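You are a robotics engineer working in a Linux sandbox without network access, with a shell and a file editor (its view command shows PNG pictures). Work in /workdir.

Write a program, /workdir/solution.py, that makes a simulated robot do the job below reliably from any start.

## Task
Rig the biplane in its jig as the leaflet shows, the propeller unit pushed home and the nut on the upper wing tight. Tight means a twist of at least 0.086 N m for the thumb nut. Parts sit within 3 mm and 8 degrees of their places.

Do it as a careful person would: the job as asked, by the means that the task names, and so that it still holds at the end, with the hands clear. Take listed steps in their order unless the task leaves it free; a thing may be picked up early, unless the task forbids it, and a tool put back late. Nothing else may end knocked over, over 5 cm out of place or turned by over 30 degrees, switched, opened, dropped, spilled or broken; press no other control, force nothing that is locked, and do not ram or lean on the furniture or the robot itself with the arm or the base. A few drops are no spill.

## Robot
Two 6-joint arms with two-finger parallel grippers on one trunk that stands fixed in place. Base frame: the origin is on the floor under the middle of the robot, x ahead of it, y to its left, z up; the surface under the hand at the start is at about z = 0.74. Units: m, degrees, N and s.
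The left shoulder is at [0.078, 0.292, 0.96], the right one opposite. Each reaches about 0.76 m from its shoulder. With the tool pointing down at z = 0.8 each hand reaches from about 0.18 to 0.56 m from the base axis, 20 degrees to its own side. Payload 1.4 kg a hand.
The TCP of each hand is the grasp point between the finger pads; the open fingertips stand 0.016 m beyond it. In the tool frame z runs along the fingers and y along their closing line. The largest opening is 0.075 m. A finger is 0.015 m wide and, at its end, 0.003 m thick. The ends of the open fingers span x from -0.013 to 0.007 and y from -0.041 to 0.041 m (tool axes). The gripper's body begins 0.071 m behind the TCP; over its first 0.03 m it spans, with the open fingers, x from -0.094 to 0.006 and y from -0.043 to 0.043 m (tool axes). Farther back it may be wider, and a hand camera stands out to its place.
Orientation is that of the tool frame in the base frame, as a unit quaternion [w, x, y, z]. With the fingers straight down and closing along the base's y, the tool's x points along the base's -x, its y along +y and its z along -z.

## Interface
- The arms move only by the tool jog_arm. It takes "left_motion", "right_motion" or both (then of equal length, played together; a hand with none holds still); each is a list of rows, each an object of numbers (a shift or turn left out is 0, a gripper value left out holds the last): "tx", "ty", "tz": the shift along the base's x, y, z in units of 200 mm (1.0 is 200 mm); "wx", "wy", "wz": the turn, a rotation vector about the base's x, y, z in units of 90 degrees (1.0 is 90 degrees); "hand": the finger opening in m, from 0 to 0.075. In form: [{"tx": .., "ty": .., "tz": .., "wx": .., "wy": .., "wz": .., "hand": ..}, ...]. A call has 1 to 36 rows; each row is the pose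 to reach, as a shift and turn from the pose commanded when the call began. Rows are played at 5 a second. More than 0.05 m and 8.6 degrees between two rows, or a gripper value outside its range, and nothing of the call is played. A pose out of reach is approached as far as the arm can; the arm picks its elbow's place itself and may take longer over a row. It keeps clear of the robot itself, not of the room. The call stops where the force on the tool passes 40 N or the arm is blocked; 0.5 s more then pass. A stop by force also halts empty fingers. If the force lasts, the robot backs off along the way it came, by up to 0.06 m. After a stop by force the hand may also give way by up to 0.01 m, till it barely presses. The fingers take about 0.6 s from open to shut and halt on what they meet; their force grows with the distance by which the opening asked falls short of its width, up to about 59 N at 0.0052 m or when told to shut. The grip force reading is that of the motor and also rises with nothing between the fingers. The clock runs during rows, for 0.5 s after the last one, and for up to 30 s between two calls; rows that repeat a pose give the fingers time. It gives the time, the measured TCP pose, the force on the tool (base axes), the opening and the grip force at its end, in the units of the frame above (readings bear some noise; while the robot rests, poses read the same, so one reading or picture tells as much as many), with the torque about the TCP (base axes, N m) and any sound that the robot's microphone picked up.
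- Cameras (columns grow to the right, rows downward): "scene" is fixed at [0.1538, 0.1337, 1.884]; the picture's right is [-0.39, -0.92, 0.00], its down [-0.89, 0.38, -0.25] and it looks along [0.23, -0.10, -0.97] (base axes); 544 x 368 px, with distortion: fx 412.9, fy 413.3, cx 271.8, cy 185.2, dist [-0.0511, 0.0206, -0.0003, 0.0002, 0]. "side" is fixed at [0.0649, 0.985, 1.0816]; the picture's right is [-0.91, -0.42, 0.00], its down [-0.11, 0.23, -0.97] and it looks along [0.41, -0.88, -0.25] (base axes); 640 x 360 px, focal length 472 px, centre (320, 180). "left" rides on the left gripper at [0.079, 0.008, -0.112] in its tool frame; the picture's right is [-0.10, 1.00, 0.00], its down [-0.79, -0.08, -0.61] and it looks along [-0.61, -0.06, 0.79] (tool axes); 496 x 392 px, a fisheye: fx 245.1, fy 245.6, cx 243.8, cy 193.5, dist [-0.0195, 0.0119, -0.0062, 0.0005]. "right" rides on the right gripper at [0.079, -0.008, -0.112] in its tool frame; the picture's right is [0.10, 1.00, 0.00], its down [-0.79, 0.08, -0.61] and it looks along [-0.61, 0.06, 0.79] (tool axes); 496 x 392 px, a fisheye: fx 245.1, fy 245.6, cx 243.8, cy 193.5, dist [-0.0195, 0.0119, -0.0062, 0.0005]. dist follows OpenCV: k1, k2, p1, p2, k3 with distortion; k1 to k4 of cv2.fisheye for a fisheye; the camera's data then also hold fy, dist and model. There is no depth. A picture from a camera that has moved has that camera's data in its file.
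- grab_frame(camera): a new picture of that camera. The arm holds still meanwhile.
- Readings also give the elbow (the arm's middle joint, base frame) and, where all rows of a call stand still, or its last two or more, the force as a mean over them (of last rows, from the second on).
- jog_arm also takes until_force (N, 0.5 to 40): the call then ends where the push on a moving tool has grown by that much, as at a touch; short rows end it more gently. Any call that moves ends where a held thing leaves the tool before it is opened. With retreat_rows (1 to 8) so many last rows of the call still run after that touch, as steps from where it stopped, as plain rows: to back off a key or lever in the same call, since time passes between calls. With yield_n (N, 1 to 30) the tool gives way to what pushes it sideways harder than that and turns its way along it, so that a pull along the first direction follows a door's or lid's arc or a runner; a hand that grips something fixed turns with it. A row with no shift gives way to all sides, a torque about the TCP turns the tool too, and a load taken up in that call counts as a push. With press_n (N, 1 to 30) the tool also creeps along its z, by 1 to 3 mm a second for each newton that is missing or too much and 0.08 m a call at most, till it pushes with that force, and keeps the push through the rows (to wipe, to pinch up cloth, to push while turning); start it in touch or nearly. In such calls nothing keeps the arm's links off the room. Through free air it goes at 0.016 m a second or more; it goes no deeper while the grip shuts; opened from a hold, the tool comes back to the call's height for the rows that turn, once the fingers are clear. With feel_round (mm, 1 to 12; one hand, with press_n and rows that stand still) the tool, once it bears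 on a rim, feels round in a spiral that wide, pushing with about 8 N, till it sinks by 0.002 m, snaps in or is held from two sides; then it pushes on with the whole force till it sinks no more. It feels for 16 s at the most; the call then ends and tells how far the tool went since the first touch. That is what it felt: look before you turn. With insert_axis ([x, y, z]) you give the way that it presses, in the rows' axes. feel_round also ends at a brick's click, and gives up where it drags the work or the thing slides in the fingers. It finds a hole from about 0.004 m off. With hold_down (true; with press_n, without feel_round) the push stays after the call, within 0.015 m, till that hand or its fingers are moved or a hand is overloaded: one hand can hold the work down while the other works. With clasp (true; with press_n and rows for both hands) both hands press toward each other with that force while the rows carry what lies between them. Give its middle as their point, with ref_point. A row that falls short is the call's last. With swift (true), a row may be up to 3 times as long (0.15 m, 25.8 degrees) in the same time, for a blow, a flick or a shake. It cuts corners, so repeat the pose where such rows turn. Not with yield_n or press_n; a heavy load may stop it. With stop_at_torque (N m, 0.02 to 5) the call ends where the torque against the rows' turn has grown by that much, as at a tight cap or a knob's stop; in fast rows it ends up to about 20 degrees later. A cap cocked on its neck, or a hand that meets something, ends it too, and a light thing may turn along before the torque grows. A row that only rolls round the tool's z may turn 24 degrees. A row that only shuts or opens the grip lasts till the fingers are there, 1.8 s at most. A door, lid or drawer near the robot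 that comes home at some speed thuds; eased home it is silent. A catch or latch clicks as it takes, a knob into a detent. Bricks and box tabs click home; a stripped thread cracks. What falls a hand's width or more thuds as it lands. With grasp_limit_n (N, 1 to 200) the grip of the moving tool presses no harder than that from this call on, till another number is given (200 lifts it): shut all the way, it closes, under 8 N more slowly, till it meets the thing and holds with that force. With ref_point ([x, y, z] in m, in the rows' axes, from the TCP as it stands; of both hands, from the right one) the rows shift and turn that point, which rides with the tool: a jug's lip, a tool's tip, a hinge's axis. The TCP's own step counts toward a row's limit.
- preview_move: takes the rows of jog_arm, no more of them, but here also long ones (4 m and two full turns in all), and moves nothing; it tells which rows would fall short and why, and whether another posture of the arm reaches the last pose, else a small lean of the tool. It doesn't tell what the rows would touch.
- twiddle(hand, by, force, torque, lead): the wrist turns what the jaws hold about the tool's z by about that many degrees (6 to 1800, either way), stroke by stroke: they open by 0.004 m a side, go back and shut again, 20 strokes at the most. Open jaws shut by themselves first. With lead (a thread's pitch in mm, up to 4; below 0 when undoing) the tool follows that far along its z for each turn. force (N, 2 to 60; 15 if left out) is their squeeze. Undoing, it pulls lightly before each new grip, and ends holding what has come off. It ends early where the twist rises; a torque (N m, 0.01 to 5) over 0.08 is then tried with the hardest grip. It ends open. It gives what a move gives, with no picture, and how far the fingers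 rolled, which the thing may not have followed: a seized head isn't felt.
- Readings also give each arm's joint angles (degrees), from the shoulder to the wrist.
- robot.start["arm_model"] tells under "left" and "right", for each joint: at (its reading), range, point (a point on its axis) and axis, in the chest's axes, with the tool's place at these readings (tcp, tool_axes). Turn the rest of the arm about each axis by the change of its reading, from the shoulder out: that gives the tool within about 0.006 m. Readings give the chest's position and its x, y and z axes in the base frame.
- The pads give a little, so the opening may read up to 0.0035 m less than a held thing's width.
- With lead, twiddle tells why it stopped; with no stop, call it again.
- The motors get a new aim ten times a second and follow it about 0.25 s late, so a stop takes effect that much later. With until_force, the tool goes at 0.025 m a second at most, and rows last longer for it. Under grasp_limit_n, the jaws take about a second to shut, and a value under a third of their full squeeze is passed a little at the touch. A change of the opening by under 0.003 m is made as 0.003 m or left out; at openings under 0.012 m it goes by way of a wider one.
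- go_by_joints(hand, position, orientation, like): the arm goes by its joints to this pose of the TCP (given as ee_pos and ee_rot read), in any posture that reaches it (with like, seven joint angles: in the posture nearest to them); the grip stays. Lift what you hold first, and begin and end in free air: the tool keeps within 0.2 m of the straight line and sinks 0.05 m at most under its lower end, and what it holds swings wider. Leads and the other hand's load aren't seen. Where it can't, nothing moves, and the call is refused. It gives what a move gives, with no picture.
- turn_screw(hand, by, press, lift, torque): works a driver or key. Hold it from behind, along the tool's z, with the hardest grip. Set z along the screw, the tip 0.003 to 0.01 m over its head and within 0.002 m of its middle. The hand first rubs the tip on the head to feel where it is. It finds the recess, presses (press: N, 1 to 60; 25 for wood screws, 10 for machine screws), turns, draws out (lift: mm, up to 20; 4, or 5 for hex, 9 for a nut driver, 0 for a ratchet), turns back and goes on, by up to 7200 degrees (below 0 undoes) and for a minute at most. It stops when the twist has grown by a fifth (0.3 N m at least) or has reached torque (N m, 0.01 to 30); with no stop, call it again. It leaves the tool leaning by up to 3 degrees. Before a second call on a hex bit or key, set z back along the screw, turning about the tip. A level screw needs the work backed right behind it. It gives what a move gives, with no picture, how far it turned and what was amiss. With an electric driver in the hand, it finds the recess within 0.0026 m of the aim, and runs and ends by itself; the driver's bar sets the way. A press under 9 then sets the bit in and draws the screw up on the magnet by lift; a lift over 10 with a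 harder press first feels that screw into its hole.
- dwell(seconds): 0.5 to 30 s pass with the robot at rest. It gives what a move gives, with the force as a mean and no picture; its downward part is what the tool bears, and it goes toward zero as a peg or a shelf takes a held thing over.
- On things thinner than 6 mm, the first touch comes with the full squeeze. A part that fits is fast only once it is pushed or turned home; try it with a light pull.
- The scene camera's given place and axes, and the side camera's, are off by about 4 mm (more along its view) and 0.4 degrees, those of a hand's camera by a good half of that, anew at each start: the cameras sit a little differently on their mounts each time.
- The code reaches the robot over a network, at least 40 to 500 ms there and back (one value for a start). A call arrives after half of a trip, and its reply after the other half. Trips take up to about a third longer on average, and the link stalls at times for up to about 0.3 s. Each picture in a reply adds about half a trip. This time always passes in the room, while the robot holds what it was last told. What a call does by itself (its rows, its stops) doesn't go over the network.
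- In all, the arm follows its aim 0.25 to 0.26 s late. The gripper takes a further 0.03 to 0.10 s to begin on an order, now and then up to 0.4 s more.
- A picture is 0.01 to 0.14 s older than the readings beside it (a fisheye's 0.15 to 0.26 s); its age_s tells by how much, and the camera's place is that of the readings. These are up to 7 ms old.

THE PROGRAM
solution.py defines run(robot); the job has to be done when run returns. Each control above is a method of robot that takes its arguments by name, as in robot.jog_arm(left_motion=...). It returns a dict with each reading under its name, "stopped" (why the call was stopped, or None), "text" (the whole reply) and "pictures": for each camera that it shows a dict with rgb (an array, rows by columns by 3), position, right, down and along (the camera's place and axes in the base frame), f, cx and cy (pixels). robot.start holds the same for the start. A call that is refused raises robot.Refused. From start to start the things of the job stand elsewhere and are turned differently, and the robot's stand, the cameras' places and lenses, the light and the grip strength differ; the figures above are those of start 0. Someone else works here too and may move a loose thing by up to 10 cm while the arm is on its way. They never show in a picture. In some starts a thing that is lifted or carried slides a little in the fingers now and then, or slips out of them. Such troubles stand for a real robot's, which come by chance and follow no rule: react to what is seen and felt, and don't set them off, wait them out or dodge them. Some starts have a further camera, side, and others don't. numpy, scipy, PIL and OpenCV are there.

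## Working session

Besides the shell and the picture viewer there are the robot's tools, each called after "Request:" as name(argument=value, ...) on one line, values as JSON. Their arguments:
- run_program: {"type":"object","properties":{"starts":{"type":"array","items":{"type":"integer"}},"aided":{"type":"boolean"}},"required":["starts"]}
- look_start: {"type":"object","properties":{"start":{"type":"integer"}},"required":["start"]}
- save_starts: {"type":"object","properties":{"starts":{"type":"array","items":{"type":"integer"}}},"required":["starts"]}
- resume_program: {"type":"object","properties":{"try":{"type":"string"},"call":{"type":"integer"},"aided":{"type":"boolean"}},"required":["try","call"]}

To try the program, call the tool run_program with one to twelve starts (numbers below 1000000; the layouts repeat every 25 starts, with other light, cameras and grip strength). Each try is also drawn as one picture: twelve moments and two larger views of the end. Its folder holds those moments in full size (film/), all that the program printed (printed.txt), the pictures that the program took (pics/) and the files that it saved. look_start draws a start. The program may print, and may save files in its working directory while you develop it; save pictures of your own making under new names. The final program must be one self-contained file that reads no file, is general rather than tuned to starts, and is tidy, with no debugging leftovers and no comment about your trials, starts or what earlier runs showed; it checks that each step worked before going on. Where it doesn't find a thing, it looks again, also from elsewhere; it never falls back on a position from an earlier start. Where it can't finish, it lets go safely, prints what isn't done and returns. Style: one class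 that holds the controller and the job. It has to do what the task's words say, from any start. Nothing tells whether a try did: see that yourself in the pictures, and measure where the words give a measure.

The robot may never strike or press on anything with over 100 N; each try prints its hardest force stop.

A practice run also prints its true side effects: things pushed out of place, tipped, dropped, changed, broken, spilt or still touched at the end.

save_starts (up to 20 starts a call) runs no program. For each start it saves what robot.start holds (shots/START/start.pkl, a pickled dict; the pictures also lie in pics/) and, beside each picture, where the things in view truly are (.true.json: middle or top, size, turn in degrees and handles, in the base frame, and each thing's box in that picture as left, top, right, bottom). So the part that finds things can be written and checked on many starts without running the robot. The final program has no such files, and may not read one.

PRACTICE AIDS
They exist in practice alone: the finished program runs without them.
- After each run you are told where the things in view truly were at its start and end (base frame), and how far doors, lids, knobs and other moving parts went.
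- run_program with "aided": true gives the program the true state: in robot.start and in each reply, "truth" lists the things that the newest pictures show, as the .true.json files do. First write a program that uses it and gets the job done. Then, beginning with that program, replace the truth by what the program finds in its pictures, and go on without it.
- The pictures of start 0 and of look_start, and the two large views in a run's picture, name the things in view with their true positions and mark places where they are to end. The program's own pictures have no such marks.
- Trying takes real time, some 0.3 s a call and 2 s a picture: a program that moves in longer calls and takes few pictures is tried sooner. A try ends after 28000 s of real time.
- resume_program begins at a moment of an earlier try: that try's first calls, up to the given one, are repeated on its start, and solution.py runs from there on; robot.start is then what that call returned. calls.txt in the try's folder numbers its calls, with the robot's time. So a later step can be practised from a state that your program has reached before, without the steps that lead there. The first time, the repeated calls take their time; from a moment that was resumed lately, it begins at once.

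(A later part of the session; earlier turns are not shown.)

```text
truly, parts that move: mailing box lid flap turns from 90 (shut) to 0 (open) degrees: 0 at the start, 0 to 0 on the way, 0 at the end; mailing box lid turns from 90 (shut) to 0 (open) degrees: 0 at the start, 0 to 0 on the way, 0 at the end; mailing box right lid wing turns from 90 (shut) to 0 (open) degrees: 0 at the start, 0 to 0 on the way, 0 at the end; mailing box left lid wing turns from 90 (shut) to 0 (open) degrees: 0 at the start, 0 to 0 on the way, 0 at the end; mailing box back wall turns from 90 (shut) to 0 (open) degrees: -0 at the start, -0 to -0 on the way, -0 at the end; mailing box right back ear turns from 90 (shut) to 0 (open) degrees: 0 at the start, 0 to 0 on the way, 0 at the end; mailing box left back ear turns from 90 (shut) to 0 (open) degrees: 0 at the start, 0 to 0 on the way, 0 at the end; ceiling lamp rocker turns from -7 (shut) to 7 (open) degrees: 7 at the start, 7 to 7 on the way, 7 at the end
Not done: lower wing not fitted, fuselage not fitted, tailplane not fitted, fin not fitted, propeller not fitted, pylon not fitted, left strut not fitted, right strut not fitted, upper wing not fitted, nut not fitted, nut not tight, the fuselage wasn't found

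start 114: the program ran to its end; ended at 2190 s after 995 calls; force stops 0; side effects: none; picture: runs/042_start114/film.png
truly, at the start (base frame, m): lower wing middle [0.395, 0.27, 0.76], turned -90.0 degrees; upper wing middle [0.477, 0.27, 0.757], turned -90.0 degrees; tailplane middle [0.557, 0.27, 0.756], turned -90.0 degrees; fuselage middle [0.455, -0.122, 0.778], turned 98.0 degrees; wing strut middle [0.537, -0.364, 0.775], turned -90.0 degrees; wing strut middle [0.537, -0.4, 0.775], turned -90.0 degrees; wing pylon middle [0.721, -0.305, 0.751], turned -159.0 degrees; tail fin middle [0.542, -0.436, 0.77], turned -90.0 degrees; propeller unit middle [0.411, -0.4, 0.771], turned -90.0 degrees; thumb nut middle [0.445, -0.484, 0.749], turned 174.0 degrees; mailing box lid flap middle [0.3, -0.581, 0.741], turned to 0.0 degrees (shut 90.0, open 0.0); mailing box left lid wing middle [0.191, -0.67, 0.741], turned to 0.0 degrees (shut 90.0, open 0.0); mailing box lid middle [0.3, -0.673, 0.741], turned to 0.0 degrees (shut 90.0, open 0.0); mailing box right lid wing middle [0.409, -0.67, 0.741], turned to 0.0 degrees (shut 90.0, open 0.0); mailing box left back ear middle [0.181, -0.77, 0.741], turned to 0.0 degrees (shut 90.0, open 0.0); mailing box back wall middle [0.3, -0.77, 0.741], turned to -0.0 degrees (shut 90.0, open 0.0)
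truly, at the end (base frame, m): lower wing middle [0.465, -0.034, 0.79], turned -90.0 degrees; upper wing middle [0.461, -0.034, 0.841], turned -90.0 degrees; tailplane middle [0.58, -0.035, 0.814], turned -90.0 degrees; fuselage middle [0.503, -0.035, 0.802], turned -90.0 degrees; wing strut middle [0.463, 0.061, 0.815], turned -90.0 degrees; wing strut middle [0.462, -0.13, 0.815], turned -90.0 degrees; wing pylon middle [0.46, -0.034, 0.828], turned -91.0 degrees; tail fin middle [0.585, -0.035, 0.829], turned -90.0 degrees; propeller unit middle [0.396, -0.033, 0.8], turned -91.0 degrees; thumb nut middle [0.452, -0.034, 0.849], turned 150.0 degrees; mailing box lid flap middle [0.3, -0.581, 0.741], turned to 0.0 degrees (shut 90.0, open 0.0); mailing box left lid wing middle [0.191, -0.67, 0.741], turned to 0.0 degrees (shut 90.0, open 0.0); mailing box lid middle [0.3, -0.673, 0.741], turned to 0.0 degrees (shut 90.0, open 0.0)
truly, parts that move: mailing box lid flap turns from 90 (shut) to 0 (open) degrees: 0 at the start, 0 to 0 on the way, 0 at the end; mailing box left lid wing turns from 90 (shut) to 0 (open) degrees: 0 at the start, 0 to 0 on the way, 0 at the end; mailing box lid turns from 90 (shut) to 0 (open) degrees: 0 at the start, 0 to 0 on the way, 0 at the end; mailing box right lid wing turns from 90 (shut) to 0 (open) degrees: 0 at the start, 0 to 0 on the way, 0 at the end; mailing box left back ear turns from 90 (shut) to 0 (open) degrees: 0 at the start, 0 to 0 on the way, 0 at the end; mailing box back wall turns from 90 (shut) to 0 (open) degrees: -0 at the start, -0 to -0 on the way, -0 at the end; mailing box right back ear turns from 90 (shut) to 0 (open) degrees: 0 at the start, 0 to 0 on the way, 0 at the end; pendant lamp rocker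 turns from -7 (shut) to 7 (open) degrees: 7 at the start, 7 to 7 on the way, 7 at the end

start 116: the program ran to its end; ended at 731 s after 297 calls; force stops 0; side effects: none; picture: runs/042_start116/film.png
truly, at the start (base frame, m): lower wing middle [0.445, 0.27, 0.76], turned -90.0 degrees; upper wing middle [0.527, 0.27, 0.757], turned -90.0 degrees; tailplane middle [0.607, 0.27, 0.756], turned -90.0 degrees; fuselage middle [0.543, -0.25, 0.797], turned -90.0 degrees; wing strut middle [0.587, -0.364, 0.775], turned -90.0 degrees; wing strut middle [0.587, -0.4, 0.775], turned -90.0 degrees; wing pylon middle [0.41, -0.142, 0.751], turned -38.0 degrees; tail fin middle [0.592, -0.436, 0.77], turned -90.0 degrees; propeller unit middle [0.461, -0.4, 0.771], turned -90.0 degrees; thumb nut middle [0.4, -0.434, 0.746], turned -160.0 degrees
truly, at the end (base frame, m): lower wing middle [0.515, -0.035, 0.79], turned -90.0 degrees; upper wing middle [0.527, 0.27, 0.757], turned -90.0 degrees; tailplane middle [0.607, -0.101, 0.75], turned 73.0 degrees; fuselage middle [0.553, -0.035, 0.802], turned -90.0 degrees; wing strut middle [0.587, -0.364, 0.775], turned -90.0 degrees; wing strut middle [0.587, -0.4, 0.775], turned -90.0 degrees; wing pylon middle [0.41, -0.142, 0.751], turned -38.0 degrees; tail fin middle [0.592, -0.436, 0.77], turned -90.0 degrees; propeller unit middle [0.461, -0.4, 0.771], turned -90.0 degrees; thumb nut middle [0.4, -0.434, 0.746], turned -160.0 degrees; mailing box lid flap middle [0.35, -0.581, 0.741], turned to 0.0 degrees (shut 90.0, open 0.0); mailing box left lid wing middle [0.241, -0.671, 0.741], turned to 0.0 degrees (shut 90.0, open 0.0); mailing box lid middle [0.35, -0.673, 0.741], turned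 to 0.0 degrees (shut 90.0, open 0.0)
truly, parts that move: mailing box lid flap turns from 90 (shut) to 0 (open) degrees: 0 at the start, 0 to 0 on the way, 0 at the end; mailing box left lid wing turns from 90 (shut) to 0 (open) degrees: 0 at the start, 0 to 0 on the way, 0 at the end; mailing box lid turns from 90 (shut) to 0 (open) degrees: 0 at the start, 0 to 0 on the way, 0 at the end; mailing box right lid wing turns from 90 (shut) to 0 (open) degrees: 0 at the start, 0 to 0 on the way, 0 at the end; mailing box right back ear turns from 90 (shut) to 0 (open) degrees: 0 at the start, 0 to 0 on the way, 0 at the end; mailing box back wall turns from 90 (shut) to 0 (open) degrees: -0 at the start, -0 to -0 on the way, -0 at the end; ceiling lamp rocker turns from -7 (shut) to 7 (open) degrees: 7 at the start, 7 to 7 on the way, 7 at the end; pendant lamp rocker turns from -7 (shut) to 7 (open) degrees: 7 at the start, 7 to 7 on the way, 7 at the end
Not done: tailplane not fitted, fin not fitted, propeller not fitted, pylon not fitted, left strut not fitted, right strut not fitted, upper wing not fitted, nut not fitted, nut not tight, the tailplane couldn't be gripped

start 122: the program ran to its end; ended at 2959 s after 1249 calls; force stops 10, the hardest at 40 N; side effects: none; picture: runs/042_start122/film.png
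truly, at the start (base frame, m): lower wing middle [0.395, 0.27, 0.76], turned -90.0 degrees; upper wing middle [0.477, 0.27, 0.757], turned -90.0 degrees; tailplane middle [0.557, 0.27, 0.756], turned -90.0 degrees; fuselage middle [0.597, -0.167, 0.775], turned -180.0 degrees; wing strut middle [0.537, -0.364, 0.775], turned -90.0 degrees; wing strut middle [0.537, -0.4, 0.775], turned -90.0 degrees; wing pylon middle [0.345, -0.263, 0.751], turned -144.0 degrees; tail fin middle [0.542, -0.436, 0.77], turned -90.0 degrees; propeller unit middle [0.411, -0.4, 0.771], turned -90.0 degrees; thumb nut middle [0.749, -0.376, 0.746], turned -15.0 degrees; mailing box lid flap middle [0.3, -0.581, 0.741], turned to 0.0 degrees (shut 90.0, open 0.0); mailing box left lid wing middle [0.191, -0.671, 0.741], turned to 0.0 degrees (shut 90.0, open 0.0); mailing box lid middle [0.3, -0.673, 0.741], turned to 0.0 degrees (shut 90.0, open 0.0); mailing box right lid wing middle [0.409, -0.671, 0.741], turned to 0.0 degrees (shut 90.0, open 0.0); mailing box left back ear middle [0.181, -0.771, 0.741], turned to 0.0 degrees (shut 90.0, open 0.0); mailing box back wall middle [0.3, -0.77, 0.741], turned to -0.0 degrees (shut 90.0, open 0.0)
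truly, at the end (base frame, m): lower wing middle [0.465, -0.035, 0.79], turned -90.0 degrees; upper wing middle [0.477, 0.27, 0.757], turned -90.0 degrees; tailplane middle [0.58, -0.035, 0.814], turned -88.0 degrees; fuselage middle [0.503, -0.035, 0.802], turned -90.0 degrees; wing strut middle [0.537, -0.364, 0.775], turned -90.0 degrees; wing strut middle [0.537, -0.4, 0.775], turned -90.0 degrees; wing pylon middle [0.345, -0.263, 0.751], turned -144.0 degrees; tail fin middle [0.63, -0.022, 0.742], turned -4.0 degrees; propeller unit middle [0.616, -0.286, 0.751], turned -86.0 degrees; thumb nut middle [0.749, -0.376, 0.746], turned -15.0 degrees; mailing box lid flap middle [0.3, -0.581, 0.741], turned to 0.0 degrees (shut 90.0, open 0.0); mailing box left lid wing middle [0.191, -0.671, 0.741], turned to 0.0 degrees (shut 90.0, open 0.0); mailing box lid middle [0.3, -0.673, 0.741], turned to 0.0 degrees (shut 90.0, open 0.0)
truly, parts that move: mailing box lid flap turns from 90 (shut) to 0 (open) degrees: 0 at the start, 0 to 0 on the way, 0 at the end; mailing box left lid wing turns from 90 (shut) to 0 (open) degrees: 0 at the start, 0 to 0 on the way, 0 at the end; mailing box lid turns from 90 (shut) to 0 (open) degrees: 0 at the start, 0 to 0 on the way, 0 at the end; mailing box right lid wing turns from 90 (shut) to 0 (open) degrees: 0 at the start, 0 to 0 on the way, 0 at the end; mailing box left back ear turns from 90 (shut) to 0 (open) degrees: 0 at the start, 0 to 0 on the way, 0 at the end; mailing box back wall turns from 90 (shut) to 0 (open) degrees: -0 at the start, -0 to -0 on the way, -0 at the end; pendant lamp rocker turns from -7 (shut) to 7 (open) degrees: 7 at the start, 7 to 7 on the way, 7 at the end; ceiling lamp rocker turns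 from -7 (shut) to 7 (open) degrees: 7 at the start, 7 to 7 on the way, 7 at the end
Not done: fin not fitted, propeller not fitted, pylon not fitted, left strut not fitted, right strut not fitted, upper wing not fitted, nut not fitted, nut not tight, the fin couldn't be gripped

start 123: the program ran to its end; ended at 1888 s after 1010 calls; force stops 0; side effects: none; picture: runs/042_start123/film.png
truly, at the start (base frame, m): lower wing middle [0.396, 0.221, 0.76], turned -91.0 degrees; upper wing middle [0.486, 0.22, 0.757], turned -89.0 degrees; tailplane middle [0.557, 0.22, 0.756], turned -90.0 degrees; fuselage middle [0.418, -0.122, 0.795], turned -25.0 degrees; wing strut middle [0.537, -0.414, 0.775], turned -90.0 degrees; wing strut middle [0.537, -0.45, 0.775], turned -90.0 degrees; wing pylon middle [0.441, -0.32, 0.756], turned 10.0 degrees; tail fin middle [0.542, -0.486, 0.77], turned -90.0 degrees; propeller unit middle [0.411, -0.45, 0.771], turned -90.0 degrees; thumb nut middle [0.477, -0.328, 0.751], turned 80.0 degrees; mailing box lid flap middle [0.3, -0.631, 0.741], turned to 0.0 degrees (shut 90.0, open 0.0); mailing box left lid wing middle [0.191, -0.721, 0.741], turned to 0.0 degrees (shut 90.0, open 0.0); mailing box lid middle [0.3, -0.723, 0.741], turned to 0.0 degrees (shut 90.0, open 0.0); mailing box right lid wing middle [0.409, -0.721, 0.741], turned to 0.0 degrees (shut 90.0, open 0.0); mailing box left back ear middle [0.181, -0.821, 0.741], turned to 0.0 degrees (shut 90.0, open 0.0); mailing box back wall middle [0.3, -0.82, 0.741], turned to -0.0 degrees (shut 90.0, open 0.0)
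truly, at the end (base frame, m): lower wing middle [0.465, -0.085, 0.79], turned -90.0 degrees; upper wing middle [0.462, -0.085, 0.841], turned -90.0 degrees; tailplane middle [0.582, -0.084, 0.814], turned -90.0 degrees; fuselage middle [0.504, -0.085, 0.802], turned -90.0 degrees; wing strut middle [0.463, 0.011, 0.815], turned -90.0 degrees; wing strut middle [0.464, -0.18, 0.815], turned -90.0 degrees; wing pylon middle [0.462, -0.085, 0.828], turned 90.0 degrees; tail fin middle [0.586, -0.085, 0.829], turned -90.0 degrees; propeller unit middle [0.397, -0.085, 0.8], turned -90.0 degrees; thumb nut middle [0.453, -0.085, 0.849], turned 145.0 degrees; mailing box lid flap middle [0.3, -0.631, 0.741], turned to 0.0 degrees (shut 90.0, open 0.0); mailing box left lid wing middle [0.191, -0.721, 0.741], turned to 0.0 degrees (shut 90.0, open 0.0)
truly, parts that move: mailing box lid flap turns from 90 (shut) to 0 (open) degrees: 0 at the start, 0 to 0 on the way, 0 at the end; mailing box left lid wing turns from 90 (shut) to 0 (open) degrees: 0 at the start, 0 to 0 on the way, 0 at the end; mailing box lid turns from 90 (shut) to 0 (open) degrees: 0 at the start, 0 to 0 on the way, 0 at the end; mailing box right lid wing turns from 90 (shut) to 0 (open) degrees: 0 at the start, 0 to 0 on the way, 0 at the end; mailing box left back ear turns from 90 (shut) to 0 (open) degrees: 0 at the start, 0 to 0 on the way, 0 at the end; mailing box back wall turns from 90 (shut) to 0 (open) degrees: -0 at the start, -0 to -0 on the way, -0 at the end; mailing box right back ear turns from 90 (shut) to 0 (open) degrees: 0 at the start, 0 to 0 on the way, 0 at the end; pendant lamp rocker turns from -7 (shut) to 7 (open) degrees: 7 at the start, 7 to 7 on the way, 7 at the end

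start 124: the program ran to its end; ended at 2309 s after 1051 calls; force stops 0; side effects: none; picture: runs/042_start124/film.png
truly, at the start (base frame, m): lower wing middle [0.395, 0.42, 0.76], turned -90.0 degrees; upper wing middle [0.477, 0.42, 0.757], turned -90.0 degrees; tailplane middle [0.557, 0.42, 0.756], turned -90.0 degrees; fuselage middle [0.396, 0.064, 0.773], turned -153.0 degrees; wing strut middle [0.537, -0.214, 0.775], turned -90.0 degrees; wing strut middle [0.537, -0.25, 0.775], turned -90.0 degrees; wing pylon middle [0.48, -0.11, 0.756], turned 105.0 degrees; tail fin middle [0.542, -0.286, 0.77], turned -90.0 degrees; propeller unit middle [0.473, -0.252, 0.756], turned -71.0 degrees; thumb nut middle [0.649, -0.16, 0.746], turned -149.0 degrees; mailing box lid flap middle [0.3, -0.431, 0.741], turned to 0.0 degrees (shut 90.0, open 0.0); mailing box lid middle [0.3, -0.523, 0.741], turned to 0.0 degrees (shut 90.0, open 0.0); mailing box left lid wing middle [0.191, -0.52, 0.741], turned to 0.0 degrees (shut 90.0, open 0.0); mailing box right lid wing middle [0.409, -0.52, 0.741], turned to 0.0 degrees (shut 90.0, open 0.0); mailing box back wall middle [0.3, -0.62, 0.741], turned to -0.0 degrees (shut 90.0, open 0.0); mailing box left back ear middle [0.181, -0.62, 0.741], turned to 0.0 degrees (shut 90.0, open 0.0)
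truly, at the end (base frame, m): lower wing middle [0.465, 0.116, 0.79], turned -90.0 degrees; upper wing middle [0.462, 0.115, 0.841], turned -90.0 degrees; tailplane middle [0.581, 0.115, 0.814], turned -91.0 degrees; fuselage middle [0.504, 0.116, 0.802], turned -90.0 degrees; wing strut middle [0.463, 0.212, 0.815], turned -90.0 degrees; wing strut middle [0.463, 0.02, 0.815], turned -90.0 degrees; wing pylon middle [0.461, 0.116, 0.828], turned -90.0 degrees; tail fin middle [0.586, 0.115, 0.829], turned -90.0 degrees; propeller unit middle [0.397, 0.117, 0.8], turned -90.0 degrees; thumb nut middle [0.453, 0.116, 0.849], turned -148.0 degrees; mailing box lid flap middle [0.3, -0.431, 0.741], turned to 0.0 degrees (shut 90.0, open 0.0); mailing box left lid wing middle [0.191, -0.52, 0.741], turned to 0.0 degrees (shut 90.0, open 0.0); mailing box lid middle [0.3, -0.523, 0.741], turned to 0.0 degrees (shut 90.0, open 0.0); mailing box left back ear middle [0.181, -0.62, 0.741], turned to 0.0 degrees (shut 90.0, open 0.0); mailing box right lid wing middle [0.409, -0.52, 0.741], turned to 0.0 degrees (shut 90.0, open 0.0); mailing box back wall middle [0.3, -0.62, 0.741], turned to -0.0 degrees (shut 90.0, open 0.0)
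truly, parts that move: mailing box lid flap turns from 90 (shut) to 0 (open) degrees: 0 at the start, 0 to 0 on the way, 0 at the end; mailing box lid turns from 90 (shut) to 0 (open) degrees: 0 at the start, 0 to 0 on the way, 0 at the end; mailing box left lid wing turns from 90 (shut) to 0 (open) degrees: 0 at the start, 0 to 0 on the way, 0 at the end; mailing box right lid wing turns from 90 (shut) to 0 (open) degrees: 0 at the start, 0 to 0 on the way, 0 at the end; mailing box back wall turns from 90 (shut) to 0 (open) degrees: -0 at the start, -0 to -0 on the way, -0 at the end; mailing box left back ear turns from 90 (shut) to 0 (open) degrees: 0 at the start, 0 to 0 on the way, 0 at the end; mailing box right back ear turns from 90 (shut) to 0 (open) degrees: 0 at the start, 0 to 0 on the way, 0 at the end; ceiling lamp rocker turns from -7 (shut) to 7 (open) degrees: 7 at the start, 7 to 7 on the way, 7 at the end
```

```bash
cd /workdir; ls runs | tail -15; wc -l src/*.py
```

```text
040_start30
040_start31
041_start9
042_start102
042_start103
042_start104
042_start105
042_start106
042_start107
042_start111
042_start114
042_start116
042_start122
042_start123
042_start124
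   187 src/a_geometry.py
   270 src/b_models.py
   246 src/c_vision.py
    76 src/d_kit.py
   408 src/e_sense.py
   223 src/f_move.py
   496 src/g_hold.py
    77 src/g_nut.py
   269 src/h_job.py
   182 src/z_dev.py
  2434 total
```

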